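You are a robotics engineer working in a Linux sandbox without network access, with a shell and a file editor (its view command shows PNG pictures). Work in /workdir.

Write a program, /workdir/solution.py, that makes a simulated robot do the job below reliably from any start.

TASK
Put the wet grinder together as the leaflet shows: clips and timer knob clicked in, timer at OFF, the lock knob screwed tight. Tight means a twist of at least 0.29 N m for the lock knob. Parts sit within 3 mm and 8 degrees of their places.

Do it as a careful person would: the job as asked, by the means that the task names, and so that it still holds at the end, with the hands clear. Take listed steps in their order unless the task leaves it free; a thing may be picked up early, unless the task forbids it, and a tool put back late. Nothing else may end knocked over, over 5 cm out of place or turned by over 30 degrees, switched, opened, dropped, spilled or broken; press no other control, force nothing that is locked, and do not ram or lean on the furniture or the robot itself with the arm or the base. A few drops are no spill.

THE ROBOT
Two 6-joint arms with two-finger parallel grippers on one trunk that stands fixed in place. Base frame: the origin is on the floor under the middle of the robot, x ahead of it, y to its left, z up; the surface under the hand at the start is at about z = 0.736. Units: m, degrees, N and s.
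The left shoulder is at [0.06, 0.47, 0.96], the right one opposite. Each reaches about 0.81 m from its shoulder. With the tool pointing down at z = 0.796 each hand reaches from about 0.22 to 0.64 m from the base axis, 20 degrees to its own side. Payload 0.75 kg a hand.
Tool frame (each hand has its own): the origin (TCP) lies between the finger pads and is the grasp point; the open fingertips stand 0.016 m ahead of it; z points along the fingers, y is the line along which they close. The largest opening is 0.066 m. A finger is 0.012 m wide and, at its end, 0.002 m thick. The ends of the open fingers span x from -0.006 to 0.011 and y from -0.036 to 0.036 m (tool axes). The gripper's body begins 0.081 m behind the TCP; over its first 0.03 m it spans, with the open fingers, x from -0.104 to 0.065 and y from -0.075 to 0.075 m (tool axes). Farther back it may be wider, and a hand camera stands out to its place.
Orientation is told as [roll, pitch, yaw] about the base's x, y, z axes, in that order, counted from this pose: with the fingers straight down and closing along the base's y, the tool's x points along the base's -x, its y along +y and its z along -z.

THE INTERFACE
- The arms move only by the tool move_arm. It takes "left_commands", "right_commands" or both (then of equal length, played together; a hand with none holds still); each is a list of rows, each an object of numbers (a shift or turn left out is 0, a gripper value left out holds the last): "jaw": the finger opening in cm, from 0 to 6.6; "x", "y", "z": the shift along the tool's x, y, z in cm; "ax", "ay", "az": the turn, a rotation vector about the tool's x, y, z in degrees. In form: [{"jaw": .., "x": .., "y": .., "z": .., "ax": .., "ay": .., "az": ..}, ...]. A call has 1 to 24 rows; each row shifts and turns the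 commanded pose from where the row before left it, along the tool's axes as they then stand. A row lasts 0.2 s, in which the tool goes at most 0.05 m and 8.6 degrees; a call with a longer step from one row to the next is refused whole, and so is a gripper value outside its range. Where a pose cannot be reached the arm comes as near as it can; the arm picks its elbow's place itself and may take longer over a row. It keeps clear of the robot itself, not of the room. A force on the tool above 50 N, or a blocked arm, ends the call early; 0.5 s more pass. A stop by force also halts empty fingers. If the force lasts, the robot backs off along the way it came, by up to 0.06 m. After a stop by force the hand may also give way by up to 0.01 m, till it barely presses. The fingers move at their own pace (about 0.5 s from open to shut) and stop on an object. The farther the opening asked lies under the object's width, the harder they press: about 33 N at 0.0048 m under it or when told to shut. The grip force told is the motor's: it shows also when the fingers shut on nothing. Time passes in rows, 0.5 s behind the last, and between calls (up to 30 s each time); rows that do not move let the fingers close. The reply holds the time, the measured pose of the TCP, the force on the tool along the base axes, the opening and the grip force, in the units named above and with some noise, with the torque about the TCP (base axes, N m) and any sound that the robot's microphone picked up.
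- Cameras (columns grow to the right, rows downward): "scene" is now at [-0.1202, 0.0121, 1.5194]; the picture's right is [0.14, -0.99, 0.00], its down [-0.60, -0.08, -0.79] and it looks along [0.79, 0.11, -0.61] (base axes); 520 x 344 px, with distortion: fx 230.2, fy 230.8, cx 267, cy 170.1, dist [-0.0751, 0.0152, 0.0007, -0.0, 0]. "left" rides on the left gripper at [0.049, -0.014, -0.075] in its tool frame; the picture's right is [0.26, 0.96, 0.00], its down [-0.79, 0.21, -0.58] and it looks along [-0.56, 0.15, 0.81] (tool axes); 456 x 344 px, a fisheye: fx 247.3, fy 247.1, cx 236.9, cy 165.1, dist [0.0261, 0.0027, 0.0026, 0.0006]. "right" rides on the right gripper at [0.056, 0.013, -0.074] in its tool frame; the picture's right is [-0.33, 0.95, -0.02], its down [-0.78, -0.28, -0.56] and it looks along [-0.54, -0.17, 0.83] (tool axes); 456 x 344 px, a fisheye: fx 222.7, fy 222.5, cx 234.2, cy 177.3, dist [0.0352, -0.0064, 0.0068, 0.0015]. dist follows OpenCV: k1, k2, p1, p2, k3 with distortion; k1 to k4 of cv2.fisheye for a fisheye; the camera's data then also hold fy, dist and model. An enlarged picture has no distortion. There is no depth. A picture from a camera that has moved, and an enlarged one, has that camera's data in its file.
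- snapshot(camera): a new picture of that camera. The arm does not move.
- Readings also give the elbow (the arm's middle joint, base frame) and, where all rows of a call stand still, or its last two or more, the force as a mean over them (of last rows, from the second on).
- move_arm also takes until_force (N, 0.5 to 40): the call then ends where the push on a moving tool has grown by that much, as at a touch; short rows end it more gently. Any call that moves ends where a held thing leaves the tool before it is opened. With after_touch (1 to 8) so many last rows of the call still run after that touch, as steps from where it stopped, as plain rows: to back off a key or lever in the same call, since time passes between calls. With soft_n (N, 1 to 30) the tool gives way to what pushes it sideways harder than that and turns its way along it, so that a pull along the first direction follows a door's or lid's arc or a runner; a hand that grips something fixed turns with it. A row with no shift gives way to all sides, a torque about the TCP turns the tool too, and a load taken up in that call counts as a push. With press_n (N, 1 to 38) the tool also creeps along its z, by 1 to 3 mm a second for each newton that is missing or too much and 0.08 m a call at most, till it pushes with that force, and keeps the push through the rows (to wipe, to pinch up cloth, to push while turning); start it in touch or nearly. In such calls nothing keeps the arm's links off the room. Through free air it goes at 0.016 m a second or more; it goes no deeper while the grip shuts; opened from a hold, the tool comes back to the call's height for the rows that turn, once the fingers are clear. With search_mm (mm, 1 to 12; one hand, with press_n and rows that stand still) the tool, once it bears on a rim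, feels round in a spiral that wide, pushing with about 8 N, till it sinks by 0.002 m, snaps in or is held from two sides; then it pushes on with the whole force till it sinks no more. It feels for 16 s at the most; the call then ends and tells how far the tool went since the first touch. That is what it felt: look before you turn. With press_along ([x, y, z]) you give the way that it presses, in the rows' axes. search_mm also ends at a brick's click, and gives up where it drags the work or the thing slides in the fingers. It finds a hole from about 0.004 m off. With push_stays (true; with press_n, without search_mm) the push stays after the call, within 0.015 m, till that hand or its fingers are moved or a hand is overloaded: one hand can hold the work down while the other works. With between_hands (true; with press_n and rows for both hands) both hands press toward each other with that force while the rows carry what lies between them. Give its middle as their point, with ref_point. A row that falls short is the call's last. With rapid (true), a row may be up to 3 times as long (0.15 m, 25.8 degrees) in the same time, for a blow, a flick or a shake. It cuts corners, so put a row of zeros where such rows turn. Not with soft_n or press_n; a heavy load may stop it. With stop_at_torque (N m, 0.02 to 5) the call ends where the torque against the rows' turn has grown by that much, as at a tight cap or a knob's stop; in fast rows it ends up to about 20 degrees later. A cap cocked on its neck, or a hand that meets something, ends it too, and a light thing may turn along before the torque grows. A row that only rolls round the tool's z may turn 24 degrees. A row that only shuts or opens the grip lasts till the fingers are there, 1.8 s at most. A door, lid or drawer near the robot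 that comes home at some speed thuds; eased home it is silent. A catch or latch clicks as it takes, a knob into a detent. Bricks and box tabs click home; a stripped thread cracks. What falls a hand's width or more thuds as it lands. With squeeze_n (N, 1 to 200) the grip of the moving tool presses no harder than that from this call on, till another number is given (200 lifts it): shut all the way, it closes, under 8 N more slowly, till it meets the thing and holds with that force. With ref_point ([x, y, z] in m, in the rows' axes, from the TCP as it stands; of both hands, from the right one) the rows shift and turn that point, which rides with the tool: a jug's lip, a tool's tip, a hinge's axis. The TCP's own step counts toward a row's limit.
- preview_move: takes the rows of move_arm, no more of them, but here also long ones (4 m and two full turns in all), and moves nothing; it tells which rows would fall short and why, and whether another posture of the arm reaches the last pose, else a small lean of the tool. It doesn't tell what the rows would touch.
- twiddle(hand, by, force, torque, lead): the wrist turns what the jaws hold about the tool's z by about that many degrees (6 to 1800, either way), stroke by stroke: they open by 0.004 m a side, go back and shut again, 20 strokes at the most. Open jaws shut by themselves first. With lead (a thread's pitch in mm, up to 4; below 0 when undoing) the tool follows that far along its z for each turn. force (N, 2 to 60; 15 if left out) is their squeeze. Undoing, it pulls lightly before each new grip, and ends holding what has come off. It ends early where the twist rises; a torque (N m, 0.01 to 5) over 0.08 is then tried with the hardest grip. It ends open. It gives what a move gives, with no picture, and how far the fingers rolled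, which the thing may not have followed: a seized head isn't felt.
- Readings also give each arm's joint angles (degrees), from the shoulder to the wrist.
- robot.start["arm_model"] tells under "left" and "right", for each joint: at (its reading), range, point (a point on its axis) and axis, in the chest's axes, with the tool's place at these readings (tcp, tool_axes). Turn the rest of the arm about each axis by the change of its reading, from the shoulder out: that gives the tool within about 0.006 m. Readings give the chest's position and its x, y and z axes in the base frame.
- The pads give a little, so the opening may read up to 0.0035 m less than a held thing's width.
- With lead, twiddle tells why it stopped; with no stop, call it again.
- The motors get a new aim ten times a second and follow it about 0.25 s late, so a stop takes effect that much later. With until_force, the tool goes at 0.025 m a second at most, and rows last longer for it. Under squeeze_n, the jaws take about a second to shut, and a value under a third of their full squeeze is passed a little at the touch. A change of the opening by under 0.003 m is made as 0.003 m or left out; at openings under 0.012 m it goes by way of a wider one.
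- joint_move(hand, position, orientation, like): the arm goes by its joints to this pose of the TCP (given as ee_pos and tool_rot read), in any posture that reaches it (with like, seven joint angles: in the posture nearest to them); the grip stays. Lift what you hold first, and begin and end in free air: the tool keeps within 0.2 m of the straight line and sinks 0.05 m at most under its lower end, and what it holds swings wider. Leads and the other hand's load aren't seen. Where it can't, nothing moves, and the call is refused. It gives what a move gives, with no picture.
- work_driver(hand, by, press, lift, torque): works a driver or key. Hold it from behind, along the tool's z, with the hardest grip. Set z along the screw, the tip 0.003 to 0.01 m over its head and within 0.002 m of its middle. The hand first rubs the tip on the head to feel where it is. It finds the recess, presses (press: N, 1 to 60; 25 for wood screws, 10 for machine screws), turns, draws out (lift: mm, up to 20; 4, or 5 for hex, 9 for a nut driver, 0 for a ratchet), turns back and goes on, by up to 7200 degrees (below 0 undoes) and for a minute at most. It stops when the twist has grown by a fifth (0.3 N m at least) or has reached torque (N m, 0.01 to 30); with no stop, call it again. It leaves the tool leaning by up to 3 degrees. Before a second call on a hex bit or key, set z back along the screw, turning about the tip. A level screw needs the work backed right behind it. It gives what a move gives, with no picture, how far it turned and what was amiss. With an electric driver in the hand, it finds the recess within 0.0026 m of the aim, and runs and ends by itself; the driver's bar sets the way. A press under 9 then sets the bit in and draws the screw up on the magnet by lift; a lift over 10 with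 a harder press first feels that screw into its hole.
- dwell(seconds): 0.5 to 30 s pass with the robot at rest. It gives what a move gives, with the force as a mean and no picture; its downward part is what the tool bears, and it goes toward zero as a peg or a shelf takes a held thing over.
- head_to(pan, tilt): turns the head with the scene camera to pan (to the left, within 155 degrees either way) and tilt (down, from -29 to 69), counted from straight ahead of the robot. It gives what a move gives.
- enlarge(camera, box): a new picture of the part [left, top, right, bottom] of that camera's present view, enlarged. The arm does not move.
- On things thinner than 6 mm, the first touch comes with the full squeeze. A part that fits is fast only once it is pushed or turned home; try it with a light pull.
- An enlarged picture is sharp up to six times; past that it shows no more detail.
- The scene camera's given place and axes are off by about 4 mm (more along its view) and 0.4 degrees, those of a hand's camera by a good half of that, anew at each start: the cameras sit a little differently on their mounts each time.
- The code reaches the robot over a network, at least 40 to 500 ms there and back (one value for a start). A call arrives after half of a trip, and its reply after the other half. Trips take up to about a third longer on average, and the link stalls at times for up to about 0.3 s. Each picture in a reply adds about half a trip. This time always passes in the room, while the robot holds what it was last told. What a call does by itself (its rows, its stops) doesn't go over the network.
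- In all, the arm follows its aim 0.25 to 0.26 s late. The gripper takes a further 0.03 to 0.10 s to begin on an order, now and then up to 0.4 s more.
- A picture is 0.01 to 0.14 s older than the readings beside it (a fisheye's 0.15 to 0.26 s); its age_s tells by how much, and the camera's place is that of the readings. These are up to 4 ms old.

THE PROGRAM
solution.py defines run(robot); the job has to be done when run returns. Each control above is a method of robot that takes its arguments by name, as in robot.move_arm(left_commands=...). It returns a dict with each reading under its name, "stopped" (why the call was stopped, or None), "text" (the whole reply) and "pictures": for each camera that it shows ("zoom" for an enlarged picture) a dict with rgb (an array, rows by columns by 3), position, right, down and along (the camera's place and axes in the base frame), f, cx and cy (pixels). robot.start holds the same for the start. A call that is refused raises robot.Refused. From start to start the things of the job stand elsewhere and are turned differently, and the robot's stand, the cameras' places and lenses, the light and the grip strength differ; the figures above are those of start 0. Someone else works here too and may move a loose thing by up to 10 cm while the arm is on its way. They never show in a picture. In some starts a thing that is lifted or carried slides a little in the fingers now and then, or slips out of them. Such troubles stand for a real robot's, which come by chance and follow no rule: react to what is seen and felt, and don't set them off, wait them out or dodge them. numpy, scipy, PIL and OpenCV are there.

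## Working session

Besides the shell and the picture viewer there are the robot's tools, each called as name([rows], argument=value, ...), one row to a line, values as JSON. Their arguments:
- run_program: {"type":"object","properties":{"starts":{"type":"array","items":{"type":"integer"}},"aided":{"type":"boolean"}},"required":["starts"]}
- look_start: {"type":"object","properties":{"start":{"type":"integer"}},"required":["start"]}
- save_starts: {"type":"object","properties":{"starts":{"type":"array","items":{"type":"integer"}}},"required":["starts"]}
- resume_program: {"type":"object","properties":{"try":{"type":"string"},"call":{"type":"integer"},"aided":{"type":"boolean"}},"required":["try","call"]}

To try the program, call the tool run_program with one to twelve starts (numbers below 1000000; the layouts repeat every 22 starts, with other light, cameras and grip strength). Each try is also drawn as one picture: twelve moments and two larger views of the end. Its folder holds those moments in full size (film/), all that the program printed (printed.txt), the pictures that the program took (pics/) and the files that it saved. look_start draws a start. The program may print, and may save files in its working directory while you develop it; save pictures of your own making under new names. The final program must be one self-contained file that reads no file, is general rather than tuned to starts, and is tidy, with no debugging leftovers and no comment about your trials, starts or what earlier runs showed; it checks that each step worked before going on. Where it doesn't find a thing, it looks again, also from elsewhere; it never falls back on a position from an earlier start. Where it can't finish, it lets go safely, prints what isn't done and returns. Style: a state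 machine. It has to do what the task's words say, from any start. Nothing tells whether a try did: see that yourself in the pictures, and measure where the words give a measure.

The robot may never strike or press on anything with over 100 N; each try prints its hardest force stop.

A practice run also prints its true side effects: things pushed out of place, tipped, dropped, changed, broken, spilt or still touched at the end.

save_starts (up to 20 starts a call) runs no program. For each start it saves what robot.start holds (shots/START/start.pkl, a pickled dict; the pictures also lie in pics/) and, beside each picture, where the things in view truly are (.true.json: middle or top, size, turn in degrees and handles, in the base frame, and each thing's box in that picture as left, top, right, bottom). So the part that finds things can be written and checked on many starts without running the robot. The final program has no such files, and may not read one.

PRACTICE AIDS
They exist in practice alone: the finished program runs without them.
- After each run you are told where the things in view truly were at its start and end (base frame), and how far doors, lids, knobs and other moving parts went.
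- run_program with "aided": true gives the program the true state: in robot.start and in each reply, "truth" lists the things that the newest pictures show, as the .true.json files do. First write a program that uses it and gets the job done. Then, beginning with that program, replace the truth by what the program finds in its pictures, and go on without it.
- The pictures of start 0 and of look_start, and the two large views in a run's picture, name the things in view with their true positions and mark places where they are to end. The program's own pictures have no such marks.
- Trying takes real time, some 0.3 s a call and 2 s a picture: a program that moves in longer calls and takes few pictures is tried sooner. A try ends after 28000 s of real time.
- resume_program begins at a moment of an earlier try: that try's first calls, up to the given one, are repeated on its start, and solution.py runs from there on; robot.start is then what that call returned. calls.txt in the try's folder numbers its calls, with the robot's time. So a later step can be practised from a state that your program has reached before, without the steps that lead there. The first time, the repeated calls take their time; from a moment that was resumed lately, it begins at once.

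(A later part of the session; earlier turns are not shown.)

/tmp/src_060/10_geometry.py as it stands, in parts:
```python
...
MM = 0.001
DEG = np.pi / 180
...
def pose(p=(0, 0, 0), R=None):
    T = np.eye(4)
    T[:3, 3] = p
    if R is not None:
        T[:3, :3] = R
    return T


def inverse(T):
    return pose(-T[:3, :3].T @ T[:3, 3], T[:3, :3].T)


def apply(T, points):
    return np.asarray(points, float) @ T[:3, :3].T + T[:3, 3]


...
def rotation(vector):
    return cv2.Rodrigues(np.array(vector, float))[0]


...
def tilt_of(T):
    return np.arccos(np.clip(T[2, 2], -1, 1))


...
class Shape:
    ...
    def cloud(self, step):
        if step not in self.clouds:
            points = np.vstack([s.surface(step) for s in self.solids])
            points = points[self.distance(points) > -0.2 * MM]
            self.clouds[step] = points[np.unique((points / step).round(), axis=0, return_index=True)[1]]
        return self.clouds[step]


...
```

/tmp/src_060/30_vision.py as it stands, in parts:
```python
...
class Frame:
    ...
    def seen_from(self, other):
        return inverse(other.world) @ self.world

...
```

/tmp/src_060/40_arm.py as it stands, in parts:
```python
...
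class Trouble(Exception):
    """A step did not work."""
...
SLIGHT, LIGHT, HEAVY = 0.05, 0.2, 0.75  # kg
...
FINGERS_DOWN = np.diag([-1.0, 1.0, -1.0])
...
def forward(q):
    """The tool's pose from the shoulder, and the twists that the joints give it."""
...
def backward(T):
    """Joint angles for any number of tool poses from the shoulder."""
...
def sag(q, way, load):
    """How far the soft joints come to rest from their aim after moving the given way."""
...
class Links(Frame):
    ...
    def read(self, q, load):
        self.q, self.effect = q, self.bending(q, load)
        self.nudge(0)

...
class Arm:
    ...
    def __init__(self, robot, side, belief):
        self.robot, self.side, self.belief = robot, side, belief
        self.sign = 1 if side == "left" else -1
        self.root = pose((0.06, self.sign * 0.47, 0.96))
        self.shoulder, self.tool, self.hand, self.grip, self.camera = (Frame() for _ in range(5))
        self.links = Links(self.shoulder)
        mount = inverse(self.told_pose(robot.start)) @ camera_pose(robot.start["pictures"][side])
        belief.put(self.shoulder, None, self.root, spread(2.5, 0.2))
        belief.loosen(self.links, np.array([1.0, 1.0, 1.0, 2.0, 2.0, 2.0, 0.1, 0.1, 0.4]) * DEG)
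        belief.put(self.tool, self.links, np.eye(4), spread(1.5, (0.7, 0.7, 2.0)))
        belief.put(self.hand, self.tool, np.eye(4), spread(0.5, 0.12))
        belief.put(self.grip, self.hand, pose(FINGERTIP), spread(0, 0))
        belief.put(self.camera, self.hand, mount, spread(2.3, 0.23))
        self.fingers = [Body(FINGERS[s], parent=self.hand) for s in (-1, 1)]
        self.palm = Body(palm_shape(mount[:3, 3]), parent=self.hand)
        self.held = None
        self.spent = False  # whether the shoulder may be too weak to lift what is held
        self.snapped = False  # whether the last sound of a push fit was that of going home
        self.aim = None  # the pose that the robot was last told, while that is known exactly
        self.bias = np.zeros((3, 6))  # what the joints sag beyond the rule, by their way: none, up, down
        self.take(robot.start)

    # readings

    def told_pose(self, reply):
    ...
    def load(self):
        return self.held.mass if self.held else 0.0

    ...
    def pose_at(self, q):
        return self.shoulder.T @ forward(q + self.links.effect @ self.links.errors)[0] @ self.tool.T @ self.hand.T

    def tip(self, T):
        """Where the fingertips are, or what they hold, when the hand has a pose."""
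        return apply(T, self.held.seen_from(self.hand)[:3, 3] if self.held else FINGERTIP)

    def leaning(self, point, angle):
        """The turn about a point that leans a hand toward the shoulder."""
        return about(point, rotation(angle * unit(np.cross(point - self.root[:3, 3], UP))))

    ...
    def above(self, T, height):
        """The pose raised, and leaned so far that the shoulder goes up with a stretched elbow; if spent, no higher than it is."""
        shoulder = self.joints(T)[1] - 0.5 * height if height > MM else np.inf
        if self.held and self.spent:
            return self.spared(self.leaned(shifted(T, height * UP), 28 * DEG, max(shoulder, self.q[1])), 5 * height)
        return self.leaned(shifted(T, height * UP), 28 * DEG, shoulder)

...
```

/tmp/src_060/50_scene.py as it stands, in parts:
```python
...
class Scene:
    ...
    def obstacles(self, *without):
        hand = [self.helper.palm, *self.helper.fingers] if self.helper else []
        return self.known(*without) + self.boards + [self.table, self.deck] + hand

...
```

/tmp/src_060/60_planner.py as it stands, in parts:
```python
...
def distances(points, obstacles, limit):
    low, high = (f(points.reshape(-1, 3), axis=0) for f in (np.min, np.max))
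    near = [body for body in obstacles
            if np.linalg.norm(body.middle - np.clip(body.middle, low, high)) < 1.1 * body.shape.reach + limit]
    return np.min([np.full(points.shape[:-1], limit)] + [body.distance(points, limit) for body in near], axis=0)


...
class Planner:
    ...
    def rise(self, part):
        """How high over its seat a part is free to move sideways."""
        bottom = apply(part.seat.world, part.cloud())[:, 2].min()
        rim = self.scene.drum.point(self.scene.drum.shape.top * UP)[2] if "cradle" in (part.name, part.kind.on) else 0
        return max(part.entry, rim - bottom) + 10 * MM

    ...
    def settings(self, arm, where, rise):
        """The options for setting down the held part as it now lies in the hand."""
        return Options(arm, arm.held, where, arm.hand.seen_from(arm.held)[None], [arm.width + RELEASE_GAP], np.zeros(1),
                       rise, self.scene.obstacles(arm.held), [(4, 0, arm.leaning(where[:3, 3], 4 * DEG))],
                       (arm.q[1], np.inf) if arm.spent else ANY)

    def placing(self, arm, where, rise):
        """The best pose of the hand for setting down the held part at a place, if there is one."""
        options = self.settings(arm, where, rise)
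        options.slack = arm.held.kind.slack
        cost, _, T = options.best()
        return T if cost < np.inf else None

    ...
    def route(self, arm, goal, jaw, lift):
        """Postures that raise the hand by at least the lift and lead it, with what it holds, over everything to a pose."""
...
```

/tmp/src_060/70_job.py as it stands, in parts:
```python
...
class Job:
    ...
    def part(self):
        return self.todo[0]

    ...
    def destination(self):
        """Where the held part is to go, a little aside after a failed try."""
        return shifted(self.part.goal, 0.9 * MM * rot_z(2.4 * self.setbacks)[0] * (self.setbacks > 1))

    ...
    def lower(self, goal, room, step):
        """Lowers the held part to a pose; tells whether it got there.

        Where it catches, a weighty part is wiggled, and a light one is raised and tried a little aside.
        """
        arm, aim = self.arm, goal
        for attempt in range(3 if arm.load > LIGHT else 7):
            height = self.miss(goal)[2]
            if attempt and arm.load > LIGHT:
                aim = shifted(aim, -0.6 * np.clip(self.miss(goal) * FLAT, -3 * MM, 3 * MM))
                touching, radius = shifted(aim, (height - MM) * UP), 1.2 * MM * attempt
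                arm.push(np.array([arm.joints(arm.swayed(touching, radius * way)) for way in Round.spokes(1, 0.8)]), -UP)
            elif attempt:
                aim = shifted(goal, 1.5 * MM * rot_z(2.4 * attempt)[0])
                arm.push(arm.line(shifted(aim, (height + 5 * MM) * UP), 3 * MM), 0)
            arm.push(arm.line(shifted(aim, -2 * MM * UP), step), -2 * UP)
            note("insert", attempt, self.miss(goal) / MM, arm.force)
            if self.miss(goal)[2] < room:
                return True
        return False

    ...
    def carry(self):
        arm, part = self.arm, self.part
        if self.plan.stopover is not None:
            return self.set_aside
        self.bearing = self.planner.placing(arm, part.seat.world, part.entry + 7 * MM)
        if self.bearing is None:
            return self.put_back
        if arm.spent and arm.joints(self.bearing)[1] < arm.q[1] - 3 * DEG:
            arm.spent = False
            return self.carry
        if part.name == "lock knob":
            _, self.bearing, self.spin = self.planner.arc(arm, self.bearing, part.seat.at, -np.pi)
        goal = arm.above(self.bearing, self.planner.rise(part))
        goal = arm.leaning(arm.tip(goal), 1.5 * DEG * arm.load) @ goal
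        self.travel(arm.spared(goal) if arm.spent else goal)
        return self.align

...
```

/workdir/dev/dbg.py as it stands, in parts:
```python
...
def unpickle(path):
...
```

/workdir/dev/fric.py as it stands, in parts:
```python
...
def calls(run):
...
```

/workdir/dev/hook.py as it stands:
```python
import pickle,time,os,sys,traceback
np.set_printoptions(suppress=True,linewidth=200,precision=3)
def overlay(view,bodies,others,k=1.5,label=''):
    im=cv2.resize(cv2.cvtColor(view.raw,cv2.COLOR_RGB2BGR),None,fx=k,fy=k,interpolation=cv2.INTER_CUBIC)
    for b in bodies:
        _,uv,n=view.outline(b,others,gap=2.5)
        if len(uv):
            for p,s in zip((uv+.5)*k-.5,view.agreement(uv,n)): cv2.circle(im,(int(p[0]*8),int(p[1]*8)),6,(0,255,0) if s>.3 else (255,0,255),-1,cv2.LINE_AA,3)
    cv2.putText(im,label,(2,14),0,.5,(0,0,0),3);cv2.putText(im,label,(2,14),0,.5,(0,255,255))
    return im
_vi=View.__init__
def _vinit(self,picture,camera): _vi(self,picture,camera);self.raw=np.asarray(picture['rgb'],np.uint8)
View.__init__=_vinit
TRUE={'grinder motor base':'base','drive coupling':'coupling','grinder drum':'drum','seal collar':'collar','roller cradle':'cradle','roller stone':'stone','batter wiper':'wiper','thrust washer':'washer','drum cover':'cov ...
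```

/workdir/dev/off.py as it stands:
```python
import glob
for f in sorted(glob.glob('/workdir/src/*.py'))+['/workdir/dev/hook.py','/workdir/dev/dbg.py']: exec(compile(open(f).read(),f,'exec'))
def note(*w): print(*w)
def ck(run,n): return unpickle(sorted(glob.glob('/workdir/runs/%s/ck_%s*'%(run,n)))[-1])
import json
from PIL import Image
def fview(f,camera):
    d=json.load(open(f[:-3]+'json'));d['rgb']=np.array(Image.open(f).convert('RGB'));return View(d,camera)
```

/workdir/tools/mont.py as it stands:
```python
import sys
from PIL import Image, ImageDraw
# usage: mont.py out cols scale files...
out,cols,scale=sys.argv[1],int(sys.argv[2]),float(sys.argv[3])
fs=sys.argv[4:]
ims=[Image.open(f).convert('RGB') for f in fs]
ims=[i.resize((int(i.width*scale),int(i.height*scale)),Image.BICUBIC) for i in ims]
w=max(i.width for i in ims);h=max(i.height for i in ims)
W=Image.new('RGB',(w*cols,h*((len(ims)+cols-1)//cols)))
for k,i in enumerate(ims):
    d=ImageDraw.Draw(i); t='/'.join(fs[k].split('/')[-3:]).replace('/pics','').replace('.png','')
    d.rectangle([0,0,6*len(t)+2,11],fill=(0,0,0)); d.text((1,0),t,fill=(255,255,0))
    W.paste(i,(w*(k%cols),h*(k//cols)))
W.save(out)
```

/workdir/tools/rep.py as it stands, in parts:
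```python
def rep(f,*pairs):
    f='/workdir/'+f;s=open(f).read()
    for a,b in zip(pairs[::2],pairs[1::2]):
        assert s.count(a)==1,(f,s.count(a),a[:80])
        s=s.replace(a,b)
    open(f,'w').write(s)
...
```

```bash
cd /workdir && cat > /tmp/e.py <<'EOF'
from rep import rep
rep('src/60_planner.py','''    def placing(self, arm, where, rise):
        """The best pose of the hand for setting down the held part at a place, if there is one."""
        options = self.settings(arm, where, rise)
        options.slack = arm.held.kind.slack
''','''    def placing(self, arm, where, rise, like=None):
        """The best pose of the hand, or the one like a given pose, for setting down the held part at a place, if there is one."""
        options = self.settings(arm, where, rise)
        options.slack = arm.held.kind.slack
        if like is not None:
            likeness = (options.poses[..., :3, :3] * like[:3, :3]).sum((-1, -2))
            options.cost[likeness < likeness.max()] = np.inf
''')
rep('src/70_job.py','''                return self.put_back
            goal = arm.above(self.placing(self.destination()), part.entry + 7 * MM)
''','''                return self.put_back
            if self.planner.placing(arm, part.seat.world, 0, self.bearing) is None:
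                self.stage = self.carry
                raise Trouble(f"the {part.name} has turned in the fingers")
            goal = arm.above(self.placing(self.destination()), part.entry + 7 * MM)
''','''range(3 if arm.load > LIGHT else 7)''','''range(3 if arm.load > LIGHT else 4 if self.part.name == "clip" else 7)''')
rep('src/40_arm.py','''                self.aim = None

    def line''','''                self.aim = None
            if self.load < LIGHT and np.linalg.norm(forward(self.q)[1][:3] @ miss) > 25 * MM:
                self.aim = None
                raise Trouble(f"the {self.side} hand has not got to its goal")

    def line''')
EOF
PYTHONPATH=tools python /tmp/e.py; cat tools/lag.py; cat tools/sum.py; ls runs | tail -30
```

```text
# lag.py RUN a b : aim against reading at the end of every call
import sys
exec(open('/workdir/dev/off.py').read())
L=pickle.load(open('/workdir/runs/%s/calls.pkl'%sys.argv[1],'rb'));aim={};last={}
a,b=int(sys.argv[2]),int(sys.argv[3])
for n,k,kw,r in L:
    if k not in('joint_move','move_arm'): continue
    s=kw.get('hand') or ('left' if 'left_commands' in kw else 'right');sg=1 if s=='left' else -1;root=pose((.06,sg*.47,.96))
    Q=np.array(r[s+'_joint angles'])[[0,1,3,4,5,6]]*[-sg,1,1,-sg,1,-sg]
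    if k=='joint_move': aim[s]=pose(kw['position'],Rotation.from_euler('xyz',kw['orientation'],degrees=True).as_matrix()@FINGERS_DOWN)
    elif s in aim:
        for w in kw[s+'_commands']: aim[s]=aim[s]@pose([w.get(c,0)/100 for c in 'xyz'],rotation(np.radians([w.get('a'+c,0) for c in 'xyz'])))
    if a<=n<=b and s in aim:
        A=np.degrees(backward(inverse(root)@aim[s]))
        print(n,k[:5],s[0],'q',Q[1:3],'moved',(Q-last.get(s,Q))[1:3].round(1),'lag',(Q-A)[1:3].round(1),'tau',(t:=(np.r_[r[s+'_contact_force'],r[s+'_moment']]@forward(np.radians(Q))[1])[1:3]).round(1),'z',r[s+'_ee_pos'][2],'w',r[s+'_gripper_width'],'STOP' if r['stopped'] else '')
    last[s]=Q
# short account of runs: retries, stops
import sys,glob,pickle,re
for d in [d for a in sys.argv[1:] for d in sorted(glob.glob('/workdir/runs/'+a+'*'))]:
    L=pickle.load(open(d+'/calls.pkl','rb'));stops=[n for n,k,kw,r in L if r.get('stopped')];out=[];st=''
    for l in open(d+'/log.txt'):
        w=l.split();n=int(w[0])
        while stops and stops[0]<=n: out.append('STOP%d(%s)'%(stops.pop(0),st))
        if w[2]=='==': st=w[3]+' '+w[4]
        if w[2]=='==' and w[3] in('put_back','draw_near','find','examine','steady_cradle'): out.append('%d:%s'%(n,st))
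        if w[2]=='insert' and w[3]!='0': out.append('%d:%s#%s'%(n,st.split()[1],w[3]))
        if w[2]=='TROUBLE' and 'stopped' not in l: out.append('%d:!%s'%(n,' '.join(w[4:11])))
        if w[2]=='screw': last=' '.join(w[3:])
    print(d.split('/')[-1],' '.join(out),'| screw',globals().pop('last',None))
048_start28
048_start31
048_start45
048_start54
049_start26
050_start26
051_start26
052_start26
053_start26
054_start26
055_start26
056_start12
056_start13
056_start14
056_start15
056_start16
057_start17
057_start18
057_start19
057_start20
057_start21
058_start37
058_start40
058_start42
059_start42
060_start46
060_start47
060_start52
060_start59
060_start64
```

```bash
cd /workdir && cat > tools/miss.py <<'EOF'
import sys,glob
exec(open('/workdir/dev/off.py').read())
for d in [d for a in sys.argv[1:] for d in sorted(glob.glob('/workdir/runs/'+a+'*'))]:
    L=pickle.load(open(d+'/calls.pkl','rb'));aim={};out=[]
    S=[(int(l.split()[0]),' '.join(l.split()[3:5])) for l in open(d+'/log.txt') if l.split()[2]=='==']
    for n,k,kw,r in L:
        if k not in('joint_move','move_arm'): continue
        s=kw.get('hand') or ('left' if 'left_commands' in kw else 'right');sg=1 if s=='left' else -1;root=pose((.06,sg*.47,.96))
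        Q=np.radians(np.array(r[s+'_joint angles'])[[0,1,3,4,5,6]]*[-sg,1,1,-sg,1,-sg])
        if k=='joint_move': aim[s]=pose(kw['position'],Rotation.from_euler('xyz',kw['orientation'],degrees=True).as_matrix()@FINGERS_DOWN)
        elif s in aim:
            for w in kw[s+'_commands']: aim[s]=aim[s]@pose([w.get(c,0)/100 for c in 'xyz'],rotation(np.radians([w.get('a'+c,0) for c in 'xyz'])))
        A=backward(inverse(root)@aim[s]);m=forward(Q)[1][:3]@(Q-A-sag(Q,0,0))
        st=[x for i,x in S if i<n][-1]
        if np.linalg.norm(m)>.022 and 'drum' not in st and 'stone' not in st: out.append('%d %s %.0f'%(n,st,np.linalg.norm(m)*1000))
    print(d[-11:],'; '.join(out))
EOF
python tools/miss.py 056 057 058 060 2>&1 | sed 's/[0-9]* click clip [0-9]*;* *//g; s/[0-9]* insert timer [0-9]*;* *//g' | cut -c1-900
```

```text
056_start12 42 pull_base coupling 25; 45 pull_base coupling 29; 48 pull_base coupling 29; 219 insert clip 24; 267 insert clip 23; 536 insert cover 23; 
056_start13 40 pull_base coupling 24; 43 pull_base coupling 22; 129 insert collar 23; 130 insert collar 25; 137 pick cradle 23; 146 insert cradle 23; 197 set_aside clip 25; 219 insert clip 27; 247 set_aside clip 22; 328 insert sleeve 23; 494 pick cover 27; 
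056_start14 39 pull_base coupling 32; 42 pull_base coupling 56; 45 pull_base coupling 74; 48 pull_base coupling 70; 121 pick cradle 24; 221 insert clip 24; 259 insert clip 24; 337 insert wiper 24; 339 insert wiper 23; 361 insert sleeve 26; 519 pick cover 28; 
056_start15 66 insert coupling 27; 116 insert collar 26; 154 pick cradle 26; 162 put_back cradle 34; 189 pick cradle 29; 190 carry cradle 198
056_start16 41 pull_base coupling 32; 44 pull_base coupling 28; 47 pull_base coupling 26; 65 insert coupling 29; 131 pick cradle 26; 229 insert clip 24; 273 insert clip 28; 275 insert clip 23; 306 insert clip 23; 343 steady_cradle clip 26; 344 steady_cradle clip 50; 449 insert washer 22; 
057_start17 40 pull_base coupling 50; 43 pull_base coupling 61; 46 pull_base coupling 74; 49 pull_base coupling 78; 62 pull_base coupling 42; 75 pull_base coupling 53; 140 insert collar 23; 183 carry cradle 89; 186 put_back cradle 34; 211 carry cradle 49; 212 carry cradle 49; 214 align cradle 53; 222 insert cradle 26; 316 insert clip 27; 352 steady_cradle clip 26; 353 steady_cradle clip 51; 400 insert clip 22; 451 insert wiper 23; 491 insert washer 22; 508 start_thread lock 26; 
057_start18 38 pull_base coupling 28; 41 pull_base coupling 39; 44 pull_base coupling 28; 224 carry collar 23; 227 insert collar 25; 228 insert collar 29; 233 pick cradle 24; 236 pick cradle 23; 237 pick cradle 23; 243 align cradle 22; 245 insert cradle 28; 321 align clip 22; 327 insert clip 39; 329 insert clip 28; 369 steady_cradle clip 25; 370 steady_cradle clip 48; 404 insert clip 26; 442 steady_cradle clip 26; 443 steady_cradle clip 48; 542 insert washer 22; 556 start_thread lock 23; 660 pick cover 22; 663 pick cover 22; 664 pick cover 60; 667 carry cover 491; 670 carry cover 505; 673 carry cover 452; 676 put_back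 cover 38; 680 put_back cover 23; 683 put_back cover 23; 692 pick cover 62; 695 carry cover 574; 698 carry cover 521; 701 carry cover 494; 716 pick cover 61
057_start19 38 pull_base coupling 30; 41 pull_base coupling 29; 44 pull_base coupling 26; 279 insert wiper 25; 281 insert wiper 25; 283 insert wiper 25; 285 insert wiper 25; 287 insert wiper 25; 289 insert wiper 25; 291 insert wiper 25; 349 insert sleeve 23; 474 pick cover 26
057_start20 38 pull_base coupling 32; 41 pull_base coupling 48; 44 pull_base coupling 43; 119 pick cradle 22; 250 insert clip 33; 252 insert clip 24; 316 insert clip 23; 319 release clip 22
057_start21 35 pull_base coupling 24; 38 pull_base coupling 27; 116 insert cradle 22; 118 insert cradle 22; 120 insert cradle 23; 122 insert cradle 23; 124 insert cradle 22; 128 insert cradle 23; 
058_start37 67 insert coupling 24; 115 insert collar 23
058_start40 37 pull_base coupling 22; 40 pull_base coupling 27; 43 pull_base coupling 23; 110 insert collar 24; 415 draw_near cover 25; 419 pick cover 22; 421 pick cover 27; 
058_start42 37 pull_base coupling 31; 40 pull_base coupling 32; 43 pull_base coupling 37; 63 insert coupling 22; 110 insert collar 24; 119 pick cradle 24
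060_start46 64 insert coupling 23; 111 insert collar 23; 205 insert clip 26; 322 insert sleeve 22; 370 start_thread lock 27; 
060_start47 39 pull_base coupling 26; 42 pull_base coupling 22; 63 insert coupling 23; 223 insert clip 25; 286 insert clip 24; 347 insert wiper 23; 405 start_thread lock 23; 
060_start52 52 pick coupling 22; 109 insert collar 25; 119 pick cradle 23; 125 insert cradle 25; 287 insert clip 31; 289 insert clip 31; 291 insert clip 29; 293 insert clip 29; 295 insert clip 27; 297 insert clip 27; 299 insert clip 27; 304 align clip 44; 308 align clip 50; 312 align clip 54; 316 align clip 55; 318 align clip 57; 320 align clip 60; 322 align clip 62; 324 insert clip 90; 327 insert clip 86; 330 insert clip 86; 333 insert clip 86; 336 insert clip 86; 339 insert clip 85; 342 insert clip 86; 344 insert clip 63; 348 align clip 52; 353 align clip 54; 358 align clip 54; 363 align clip 56; 365 align clip 66; 370 align clip 57; 375 align clip 56; 380 align clip 50; 385 align clip 58; 389 set_aside clip 33; 393 set_aside clip 56; 423 turn_cradle clip 32; 436 pick clip 31; 451 insert clip 28; 473 insert wiper 23; 527 turn_cradle sleeve 23; 528 turn_cradle sleeve 22; 564 insert wash
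060_start59 67 insert coupling 23; 115 insert collar 24; 136 insert cradle 22; 304 insert clip 23; 334 insert wiper 22; 405 insert washer 22; 421 start_thread lock 24; 529 pick cover 29; 
060_start64 38 pull_base coupling 25; 41 pull_base coupling 33; 44 pull_base coupling 30; 74 insert coupling 22; 126 insert collar 23; 135 pick cradle 24; 237 insert clip 25; 309 insert clip 26; 385 insert wiper 23; 425 insert washer 24; 445 start_thread lock 22
```

```bash
cd /workdir && sed -i 's/@ miss) > 25 \* MM/@ miss) > 35 * MM/' src/40_arm.py && diff -r /tmp/src_060 src; cat /tmp/x.py; python tools/build.py dev/hook.py dev/dbg.py /tmp/x.py; grep -n "" runs/057_start17/log.txt | awk -F'[: ]' '$2>=140 && $2<=230' | cut -d: -f2- | cut -c1-170 | head -70
```

```text
diff -r /tmp/src_060/40_arm.py src/40_arm.py
268a269,271
>             if self.load < LIGHT and np.linalg.norm(forward(self.q)[1][:3] @ miss) > 35 * MM:
>                 self.aim = None
>                 raise Trouble(f"the {self.side} hand has not got to its goal")
diff -r /tmp/src_060/60_planner.py src/60_planner.py
232,233c232,233
<     def placing(self, arm, where, rise):
<         """The best pose of the hand for setting down the held part at a place, if there is one."""
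---
>     def placing(self, arm, where, rise, like=None):
>         """The best pose of the hand, or the one like a given pose, for setting down the held part at a place, if there is one."""
235a236,238
>         if like is not None:
>             likeness = (options.poses[..., :3, :3] * like[:3, :3]).sum((-1, -2))
>             options.cost[likeness < likeness.max()] = np.inf
diff -r /tmp/src_060/70_job.py src/70_job.py
195c195
<         for attempt in range(3 if arm.load > LIGHT else 7):
---
>         for attempt in range(3 if arm.load > LIGHT else 4 if self.part.name == "clip" else 7):
467a468,470
>             if self.planner.placing(arm, part.seat.world, 0, self.bearing) is None:
>                 self.stage = self.carry
>                 raise Trouble(f"the {part.name} has turned in the fingers")
STOP=lambda s,p:False
2798 lines
140 251s insert 0 [0.6, 1.0, -0.4] [6.9, 8.0, 11.4]
140 251s == release collar cpu 44 mem 501
144 254s   look 3 base:0.45/134 coll:0.81/87 
144 254s seated collar True [0.267, 0.172, -0.025, 0.101, -0.077, -0.027]
144 254s == choose collar cpu 44 mem 501
144 254s == tick_off collar cpu 44 mem 501
144 254s == choose cradle cpu 44 mem 501
144 254s == find cradle cpu 44 mem 501
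147 260s   look 3 base:0.83/188 
154 268s   look 7 base:0.73/165 
161 276s   look 10 base:0.74/139 clip:0.37/22 wipe:0.39/24 
166 284s   look 2  
168 289s   look 4 base:0.57/73 
176 302s   look 11 base:0.79/240 
177 302s == choose cradle cpu 64 mem 501
177 302s plan cradle right 1.1 35.0 False 0.0
177 302s == pick cradle cpu 66 mem 501
179 310s   look 4 base:0.84/33 crad:0.76/1065 cove:0.28/33 
180 312s at grip [0.3, -1.4, 0.0]
181 313s width 23.1 24.8
182 314s == carry cradle cpu 67 mem 501
183 320s == align cradle cpu 67 mem 501
184 320s   look 6 crad:0.06/1398 wipe:0.36/66 
184 320s   look 5 crad:0.08/1341 wipe:0.36/66 
184 320s == put_back cradle cpu 69 mem 513
190 333s   look 4 base:0.88/52 crad:0.13/1012 
190 333s   look 4 base:0.88/52 crad:0.12/1384 
192 337s   look 4 base:0.90/64 crad:0.15/777 
192 337s   look 4 base:0.90/64 crad:0.08/837 
192 337s == choose cradle cpu 73 mem 520
192 337s == find cradle cpu 73 mem 520
195 344s   look 3 base:0.80/188 
202 352s   look 8 base:0.90/18 
203 352s == choose cradle cpu 80 mem 520
203 352s plan cradle right 0.775 30.1 False 0.0
203 352s == pick cradle cpu 82 mem 520
205 359s   look 3 crad:0.71/1179 
208 363s at grip [0.0, 1.3, 1.6]
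209 364s width 23.5 24.8
210 366s == carry cradle cpu 82 mem 520
212 372s == align cradle cpu 83 mem 520
213 372s   look 5 base:0.19/28 crad:0.71/1124 
213 372s align [-31.8, 18.9, -18.2, -3.8, 5.8, 6.5] [-0.7, -0.3, -0.4, 4.1, -4.3, 2.1]
215 374s   look 5 base:0.35/33 crad:0.71/1122 
215 374s align [-33.5, 19.4, -17.2, -4.3, 4.4, 5.5] [-1.0, -0.4, -0.5, 6.1, -8.5, 3.8]
217 378s   look 5 base:0.14/32 crad:0.73/1117 
217 378s align [2.6, -2.1, 4.6, 0.3, -1.0, 1.0] [-1.2, -0.5, -0.5, 6.8, -10.0, 4.6]
220 383s == insert cradle cpu 85 mem 520
221 386s insert 0 [0.6, -0.0, -12.1] [-14.3, -15.6, -6.0]
222 388s insert 0 [-0.525, -0.415, 0.436] [0.4, -1.7, 9.3]
222 388s == release cradle cpu 85 mem 520
226 392s   look 4 base:0.28/68 crad:0.78/1213 
226 392s seated cradle True [-0.032, -0.464, 0.068, 0.125, -0.135, -0.208]
226 392s == choose cradle cpu 85 mem 520
226 392s == tick_off cradle cpu 85 mem 520
226 392s == choose stone cpu 85 mem 520
226 392s plan stone right 3.7 27.0 False 0.0
226 392s == pick stone cpu 93 mem 520
228 406s   look 5 base:0.83/97 ston:0.77/352 cove:0.32/77 
230 408s at grip [-0.846, -0.172, -0.556]
```

```bash
cd /workdir && python tools/mont.py /tmp/m.jpg 2 0.8 runs/057_start17/v179.jpg runs/057_start17/v184.jpg runs/057_start17/v190.jpg runs/057_start17/v205.jpg; python tools/lag.py 057_start17 178 222
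```

```text
178 move_ r q [52.9 52.3] moved [ 38.6 -27.3] lag [-0.   1.4] tau [1.6 6.1] z 0.8515 w 0.0387 
180 move_ r q [55.6 54. ] moved [2.7 1.7] lag [0.1 0.1] tau [-4.2 -3.3] z 0.8159 w 0.0387 
181 move_ r q [55.7 54. ] moved [0.1 0. ] lag [0.2 0.1] tau [-3.1 -1.6] z 0.8157 w 0.0231 
182 move_ r q [52.8 52.6] moved [-2.9 -1.4] lag [3.5 0.8] tau [5.7 3. ] z 0.8508 w 0.0231 
183 move_ r q [36.2 55. ] moved [-16.6   2.4] lag [-0.   0.3] tau [-7.  -5.9] z 1.0032 w 0.0242 
185 move_ r q [54.5 52.6] moved [18.3 -2.4] lag [ 0.8 -0.6] tau [-4.1 -3.4] z 0.8349 w 0.0238 
186 move_ r q [55.1 52.8] moved [0.6 0.2] lag [-0.4 -1.3] tau [-9.  -6.5] z 0.8302 w 0.0235 
187 move_ r q [55. 53.] moved [-0.1  0.2] lag [1.9 0.6] tau [-0.2 -1.5] z 0.8303 w 0.0235 
188 move_ r q [55. 53.] moved [0. 0.] lag [1.8 0.3] tau [3.1 4.6] z 0.8301 w 0.0315 
189 move_ r q [52.  52.1] moved [-3.  -0.9] lag [3.  1.5] tau [5.3 3.4] z 0.8649 w 0.0315 
191 move_ r q [50.  49.4] moved [-2.  -2.7] lag [3.3 1. ] tau [5.4 3.6] z 0.8986 w 0.0315 
193 move_ r q [-32.7 115.8] moved [-82.7  66.4] lag [ 0.9 -0.2] tau [-0.3 -4.4] z 1.0808 w 0.0315 
194 joint r q [-32.7 115.9] moved [0.  0.1] lag [-0.3 -0.1] tau [-0.9 -1.5] z 1.0803 w 0.0315 
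201 move_ r q [40.1 55.8] moved [ 72.8 -60.1] lag [0.3 1.1] tau [2.5 7.1] z 0.9242 w 0.0656 
204 move_ r q [50.  56.8] moved [9.9 1. ] lag [ 0.6 -0.1] tau [-0.4  2.2] z 0.8484 w 0.0385 
206 move_ r q [52.3 58.4] moved [2.3 1.6] lag [ 0.2 -0.1] tau [-4.2 -3.5] z 0.8195 w 0.0385 
207 move_ r q [52.7 58.4] moved [0.4 0. ] lag [0.5 0.4] tau [-2.2 -2.2] z 0.8161 w 0.0385 
208 move_ r q [52.2 58.7] moved [-0.5  0.3] lag [2.9 0.7] tau [ 1.3 -3.4] z 0.8193 w 0.0385 
209 move_ r q [52.2 58.7] moved [0. 0.] lag [2.9 0.7] tau [-2.  -4.2] z 0.8194 w 0.0235 
210 move_ r q [49.5 56.9] moved [-2.7 -1.8] lag [3.5 0.6] tau [5.9 3.8] z 0.854 w 0.0235 
211 move_ r q [37.2 49.5] moved [-12.3  -7.4] lag [-0.1 -1.3] tau [-10.7 -11.5] z 1.0126 w 0.0235 
212 move_ r q [37.2 49.5] moved [0. 0.] lag [-0.1 -1.3] tau [-10.  -10.9] z 1.0127 w 0.0235 
214 move_ r q [42.1 39.7] moved [ 4.9 -9.8] lag [-0.9  0.1] tau [-2.7  0.1] z 1.0117 w 0.0235 
216 move_ r q [49.1 29.4] moved [  7.  -10.3] lag [ 0.7 -0.5] tau [-3.6 -3.1] z 0.9888 w 0.0235 
218 move_ r q [48.8 28.6] moved [-0.3 -0.8] lag [ 3.4 -0. ] tau [-1.5 -5.5] z 0.9968 w 0.0235 
219 move_ r q [48.7 30.1] moved [-0.1  1.5] lag [0.3 0.4] tau [-1.5 -0.2] z 0.9886 w 0.0233 
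220 move_ r q [47.6 30.4] moved [-1.1  0.3] lag [2.2 1.7] tau [5.9 4.7] z 0.9995 w 0.0233 
221 move_ r q [51.7 31.9] moved [4.1 1.5] lag [0.1 1.3] tau [3.6 4.9] z 0.9482 w 0.0233 
222 move_ r q [52.6 34.9] moved [0.9 3. ] lag [-0.7  0.6] tau [-5.2 -2.5] z 0.9224 w 0.0233 
```

View /tmp/m.jpg

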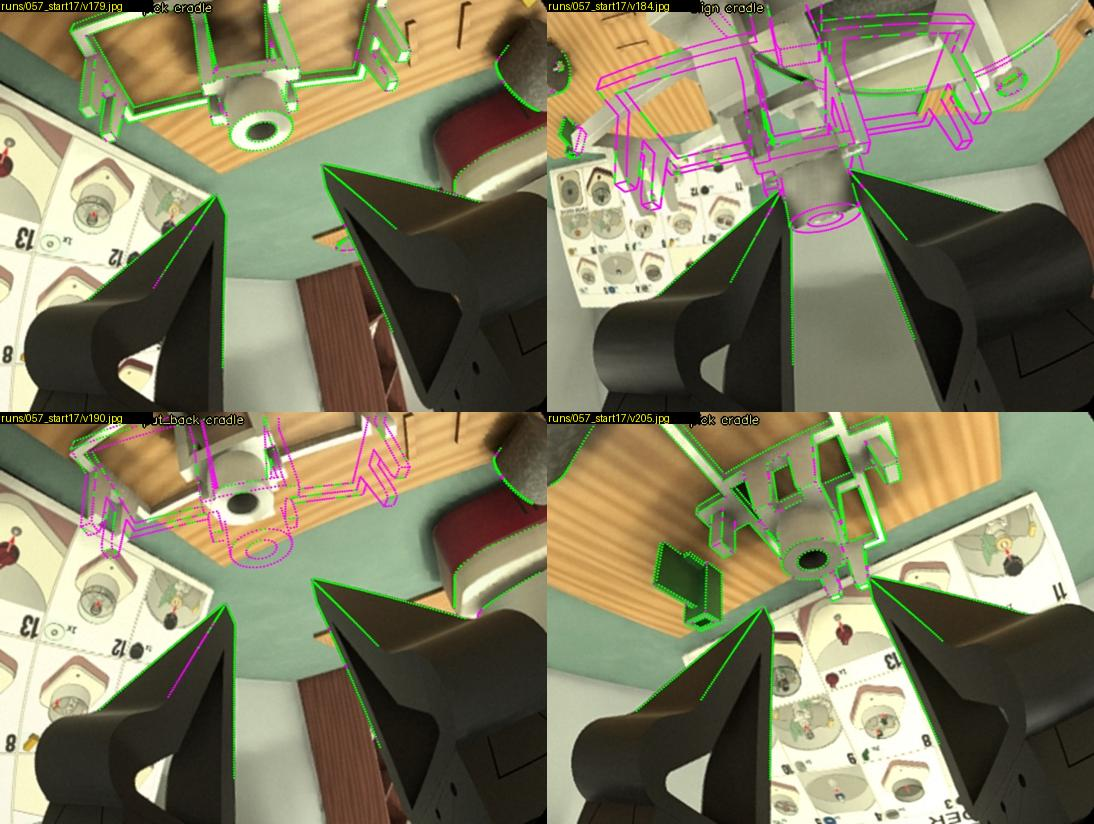

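```bash
cd /workdir && cat dev/off.py; ls runs/057_start17/ck_*cradle*; cat > /tmp/t.py <<'EOF'
exec(open('/workdir/dev/off.py').read())
for run,name in (('057_start17','ck_182_carry_cradle'),('057_start17','ck_210_carry_cradle'),('056_start15','ck_189_carry_cradle')):
    J=unpickle('/workdir/runs/%s/%s.pkl'%(run,name))
    arm,part=J.arm,J.part
    b=J.planner.placing(arm,part.seat.world,part.entry+7*MM)
    goal=arm.above(b,J.planner.rise(part))
    goal = arm.leaning(arm.tip(goal), 1.5 * DEG * arm.load) @ goal
    way=J.planner.route(arm,goal,arm.width,0)
    pts=apply(part.seen_from(arm.hand),part.cloud())
    print(run,name,'load',arm.load,'base',J.scene.base.at,'part',part.at)
    for q in way:
        T=arm.pose_at(q);P=apply(T,pts)
        print((q/DEG).round(1),'z %.3f low %.3f'%(T[2,3],P[:,2].min()),'room %.0f'%(distances(P,J.scene.obstacles(part),.05).min()*1000),'tilt %.0f'%(tilt_of(T@part.seen_from(arm.hand))/DEG))
EOF
python /tmp/t.py
```

```text
import glob
for f in sorted(glob.glob('/workdir/src/*.py'))+['/workdir/dev/hook.py','/workdir/dev/dbg.py']: exec(compile(open(f).read(),f,'exec'))
def note(*w): print(*w)
def ck(run,n): return unpickle(sorted(glob.glob('/workdir/runs/%s/ck_%s*'%(run,n)))[-1])
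import json
from PIL import Image
def fview(f,camera):
    d=json.load(open(f[:-3]+'json'));d['rgb']=np.array(Image.open(f).convert('RGB'));return View(d,camera)
runs/057_start17/ck_144_choose_cradle.pkl
runs/057_start17/ck_144_find_cradle.pkl
runs/057_start17/ck_177_choose_cradle.pkl
runs/057_start17/ck_177_pick_cradle.pkl
runs/057_start17/ck_182_carry_cradle.pkl
runs/057_start17/ck_183_align_cradle.pkl
runs/057_start17/ck_184_put_back_cradle.pkl
runs/057_start17/ck_192_choose_cradle.pkl
runs/057_start17/ck_192_find_cradle.pkl
runs/057_start17/ck_203_choose_cradle.pkl
runs/057_start17/ck_203_pick_cradle.pkl
runs/057_start17/ck_210_carry_cradle.pkl
runs/057_start17/ck_212_align_cradle.pkl
runs/057_start17/ck_220_insert_cradle.pkl
runs/057_start17/ck_222_release_cradle.pkl
runs/057_start17/ck_226_choose_cradle.pkl
runs/057_start17/ck_226_tick_off_cradle.pkl
runs/057_start17/ck_243_turn_cradle_stone.pkl
runs/057_start17/ck_287_turn_cradle_clip.pkl
runs/057_start17/ck_321_turn_cradle_clip.pkl
runs/057_start17/ck_338_steady_cradle_clip.pkl
runs/057_start17/ck_338_turn_cradle_clip.pkl
runs/057_start17/ck_346_steady_cradle_clip.pkl
runs/057_start17/ck_405_turn_cradle_clip.pkl
runs/057_start17/ck_455_turn_cradle_sleeve.pkl
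057_start17 ck_182_carry_cradle load 0.1 base [0.429 0.028 0.739] part [ 0.657 -0.255  0.784]
[ 10.5  51.7  51.8  34.5  61.3 -74.7] z 0.865 low 0.799 room 24 tilt 0
[ 10.5  49.9  49.3  33.3  64.9 -72. ] z 0.896 low 0.830 room 35 tilt 0
[ 10.5  48.2  45.   32.1  69.7 -68.6] z 0.935 low 0.868 room 50 tilt 1
[ 10.4  46.4  41.2  31.6  73.5 -66.2] z 0.974 low 0.906 room 50 tilt 2
[ 10.2  44.8  37.2  31.5  76.7 -64.3] z 1.012 low 0.942 room 50 tilt 4
[ 10.1  42.5  34.7  31.7  79.1 -63.3] z 1.050 low 0.977 room 50 tilt 6
[ 10.1  38.8  34.7  31.7  82.8 -63.3] z 1.084 low 1.011 room 50 tilt 6
[ 10.1  35.1  34.7  31.7  86.5 -63.3] z 1.117 low 1.043 room 50 tilt 7
[ 10.1  34.8  34.7  31.7  86.8 -63.3] z 1.120 low 1.045 room 50 tilt 7
[ 14.1  34.8  35.9  27.2  85.3 -54.5] z 1.107 low 1.037 room 50 tilt 3
[ 18.7  34.8  37.2  22.   83.7 -44.5] z 1.094 low 1.024 room 50 tilt 4
[ 23.6  34.8  38.6  16.6  81.8 -33.8] z 1.081 low 1.009 room 50 tilt 7
[ 28.9  34.8  40.2  10.7  79.9 -22.4] z 1.069 low 0.995 room 50 tilt 9
[ 34.4  34.8  41.8   4.5  77.9 -10.3] z 1.059 low 0.983 room 50 tilt 11
[40.1 34.8 43.4 -1.9 75.8  2.2] z 1.050 low 0.974 room 50 tilt 11
[45.8 34.8 45.  -8.2 73.7 14.4] z 1.044 low 0.968 room 34 tilt 9
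[ 51.3  34.8  46.6 -14.3  71.7  26.4] z 1.040 low 0.966 room 21 tilt 7
[ 56.6  34.8  48.2 -20.2  69.7  38. ] z 1.038 low 0.969 room 22 tilt 3
[ 61.7  34.8  49.7 -25.9  67.8  49.2] z 1.038 low 0.970 room 21 tilt 1
[ 61.8  36.1  52.6 -26.5  65.3  50.9] z 1.009 low 0.943 room 10 tilt 0
[ 61.8  36.5  54.8 -26.9  63.2  52. ] z 0.993 low 0.927 room 8 tilt 0
057_start17 ck_210_carry_cradle load 0.1 base [0.429 0.028 0.739] part [ 0.659 -0.261  0.783]
[ 26.3  48.4  55.9 -26.   55.1  58.8] z 0.867 low 0.799 room 16 tilt 1
[ 26.3  46.5  53.1 -24.8  59.4  56.4] z 0.899 low 0.831 room 40 tilt 1
[ 26.3  44.7  48.6 -23.6  64.8  53.8] z 0.940 low 0.872 room 50 tilt 1
[ 26.3  42.8  44.7 -23.1  69.   51.9] z 0.981 low 0.911 room 50 tilt 2
[ 26.4  40.9  40.9 -22.9  72.4  50.5] z 1.022 low 0.949 room 50 tilt 4
[ 26.5  38.4  38.3 -22.9  75.9  49.8] z 1.060 low 0.986 room 50 tilt 5
[ 26.5  36.   38.3 -22.9  78.3  49.8] z 1.082 low 1.007 room 50 tilt 6
[ 27.   36.   38.5 -21.8  78.1  47.4] z 1.079 low 1.006 room 50 tilt 5
[ 28.4  36.   39.  -19.   77.6  41.4] z 1.074 low 1.003 room 50 tilt 3
[ 29.9  36.   39.5 -16.1  77.   35.3] z 1.068 low 0.999 room 50 tilt 1
[ 31.3  36.   40.  -13.3  76.5  29.3] z 1.063 low 0.993 room 50 tilt 2
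[ 32.7  36.   40.5 -10.4  76.   23.2] z 1.059 low 0.988 room 50 tilt 3
[34.1 36.  41.  -7.5 75.4 17. ] z 1.055 low 0.982 room 50 tilt 4
[35.6 36.  41.6 -4.6 74.9 10.9] z 1.051 low 0.978 room 50 tilt 4
[37.  36.  42.1 -1.7 74.4  4.7] z 1.048 low 0.974 room 50 tilt 4
[38.5 36.  42.6  1.2 73.8 -1.6] z 1.046 low 0.972 room 50 tilt 4
[40.  36.  43.1  4.2 73.3 -7.9] z 1.043 low 0.970 room 50 tilt 4
[ 41.5  36.   43.6   7.1  72.7 -14.2] z 1.042 low 0.969 room 48 tilt 3
[ 43.   36.   44.2  10.2  72.2 -20.6] z 1.040 low 0.969 room 30 tilt 3
[ 44.5  36.   44.7  13.2  71.6 -27.1] z 1.040 low 0.970 room 20 tilt 1
[ 46.   36.   45.2  16.2  71.1 -33.6] z 1.039 low 0.971 room 20 tilt 0
[ 47.5  36.   45.8  19.3  70.5 -40.2] z 1.040 low 0.969 room 21 tilt 2
[ 47.8  37.1  49.   19.8  67.8 -41.8] z 1.011 low 0.942 room 10 tilt 1
[ 47.8  37.7  50.8  20.   66.1 -42.4] z 0.995 low 0.927 room 8 tilt 1
056_start15 ck_189_carry_cradle load 0.1 base [0.402 0.124 0.743] part [ 0.641 -0.032  0.78 ]
[ 45.8  63.2  39.8 -50.5  45.3 -99.3] z 0.857 low 0.789 room 26 tilt 8
[  45.8   60.7   38.5  -47.6   47.8 -103.4] z 0.890 low 0.822 room 43 tilt 8
[  45.8   58.7   34.6  -43.8   51.8 -109.2] z 0.931 low 0.863 room 50 tilt 8
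[  45.8   56.9   30.7  -41.6   55.2 -113.1] z 0.972 low 0.903 room 50 tilt 8
[  45.9   54.6   28.4  -40.9   56.9 -115. ] z 1.013 low 0.943 room 50 tilt 10
[  46.    51.1   29.   -41.9   56.4 -114.3] z 1.054 low 0.981 room 50 tilt 13
[  46.    47.8   28.5  -41.9   59.4 -114.5] z 1.092 low 1.017 room 50 tilt 15
[  46.    44.1   28.5  -41.9   63.1 -114.5] z 1.128 low 1.053 room 50 tilt 16
[  46.    40.4   28.5  -41.9   66.8 -114.5] z 1.163 low 1.087 room 50 tilt 17
[  46.    39.    28.5  -41.9   68.3 -114.5] z 1.175 low 1.100 room 50 tilt 17
[  46.1   39.    28.8  -40.4   68.  -110.4] z 1.171 low 1.094 room 50 tilt 21
[  46.2   39.    29.3  -38.    67.6 -103.8] z 1.163 low 1.083 room 50 tilt 27
[ 46.3  39.   29.7 -35.6  67.3 -97.2] z 1.156 low 1.073 room 50 tilt 33
[ 46.4  39.   30.2 -33.2  66.9 -90.6] z 1.149 low 1.064 room 50 tilt 40
[ 46.5  39.   30.7 -30.9  66.5 -84. ] z 1.143 low 1.056 room 50 tilt 46
[ 46.6  39.   31.2 -28.5  66.1 -77.5] z 1.136 low 1.046 room 50 tilt 52
[ 46.7  39.   31.7 -26.2  65.8 -70.9] z 1.130 low 1.037 room 50 tilt 58
[ 46.8  39.   32.2 -23.8  65.4 -64.4] z 1.124 low 1.028 room 50 tilt 64
[ 46.9  39.   32.6 -21.5  65.  -57.9] z 1.119 low 1.021 room 50 tilt 69
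[ 47.   39.   33.1 -19.1  64.7 -51.5] z 1.113 low 1.015 room 50 tilt 74
[ 47.1  39.   33.6 -16.8  64.3 -45. ] z 1.108 low 1.010 room 50 tilt 79
[ 47.2  39.   34.1 -14.5  63.9 -38.6] z 1.104 low 1.006 room 50 tilt 83
[ 47.3  39.   34.5 -12.2  63.6 -32.2] z 1.099 low 1.003 room 50 tilt 87
[ 47.4  39.   35.   -9.9  63.2 -25.8] z 1.095 low 1.001 room 50 tilt 91
[ 47.5  39.   35.5  -7.6  62.8 -19.4] z 1.091 low 0.999 room 50 tilt 93
[ 47.6  39.   36.   -5.3  62.5 -13.1] z 1.088 low 0.998 room 50 tilt 95
[47.7 39.  36.4 -3.  62.1 -6.7] z 1.084 low 0.998 room 50 tilt 97
[47.8 39.  36.9 -0.7 61.8 -0.4] z 1.082 low 0.996 room 50 tilt 97
[47.9 39.  37.4  1.5 61.4  5.9] z 1.079 low 0.993 room 50 tilt 97
[48.  39.  37.8  3.8 61.  12.1] z 1.077 low 0.989 room 50 tilt 96
[48.1 39.  38.3  6.  60.7 18.4] z 1.074 low 0.984 room 50 tilt 94
[48.2 39.  38.7  8.3 60.3 24.6] z 1.073 low 0.979 room 50 tilt 92
[48.3 39.  39.2 10.5 60.  30.9] z 1.071 low 0.975 room 48 tilt 89
[48.4 39.  39.7 12.8 59.6 37. ] z 1.070 low 0.972 room 44 tilt 85
[48.5 39.  40.1 15.  59.3 43.2] z 1.069 low 0.969 room 42 tilt 81
[48.6 39.  40.6 17.2 58.9 49.4] z 1.068 low 0.967 room 40 tilt 77
[48.7 39.  41.  19.4 58.6 55.5] z 1.067 low 0.966 room 36 tilt 72
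[48.8 39.  41.5 21.6 58.2 61.7] z 1.067 low 0.966 room 35 tilt 67
[48.9 39.  41.9 23.8 57.9 67.8] z 1.067 low 0.968 room 35 tilt 61
[49.  39.  42.4 26.  57.5 73.9] z 1.067 low 0.969 room 29 tilt 55
[49.1 39.  42.8 28.2 57.2 79.9] z 1.067 low 0.972 room 25 tilt 49
[49.2 39.  43.3 30.4 56.8 86. ] z 1.067 low 0.976 room 22 tilt 43
[49.3 39.  43.7 32.6 56.5 92.1] z 1.068 low 0.980 room 24 tilt 37
[49.4 39.  44.2 34.8 56.1 98.1] z 1.068 low 0.984 room 24 tilt 31
[ 49.5  39.   44.6  36.9  55.8 104.1] z 1.069 low 0.988 room 28 tilt 24
[ 49.6  39.   45.1  39.1  55.4 110.1] z 1.070 low 0.994 room 34 tilt 18
[ 49.7  39.   45.5  41.3  55.1 116.1] z 1.071 low 1.000 room 40 tilt 11
[ 49.8  39.   45.9  43.4  54.8 122.1] z 1.072 low 1.006 room 47 tilt 5
[ 49.9  40.1  48.3  44.8  53.3 122.9] z 1.048 low 0.984 room 26 tilt 2
[ 50.   41.4  51.4  46.3  51.1 120.2] z 1.015 low 0.953 room 10 tilt 1
[ 50.1  42.1  53.2  47.5  49.6 118.3] z 0.998 low 0.937 room 9 tilt 0
```

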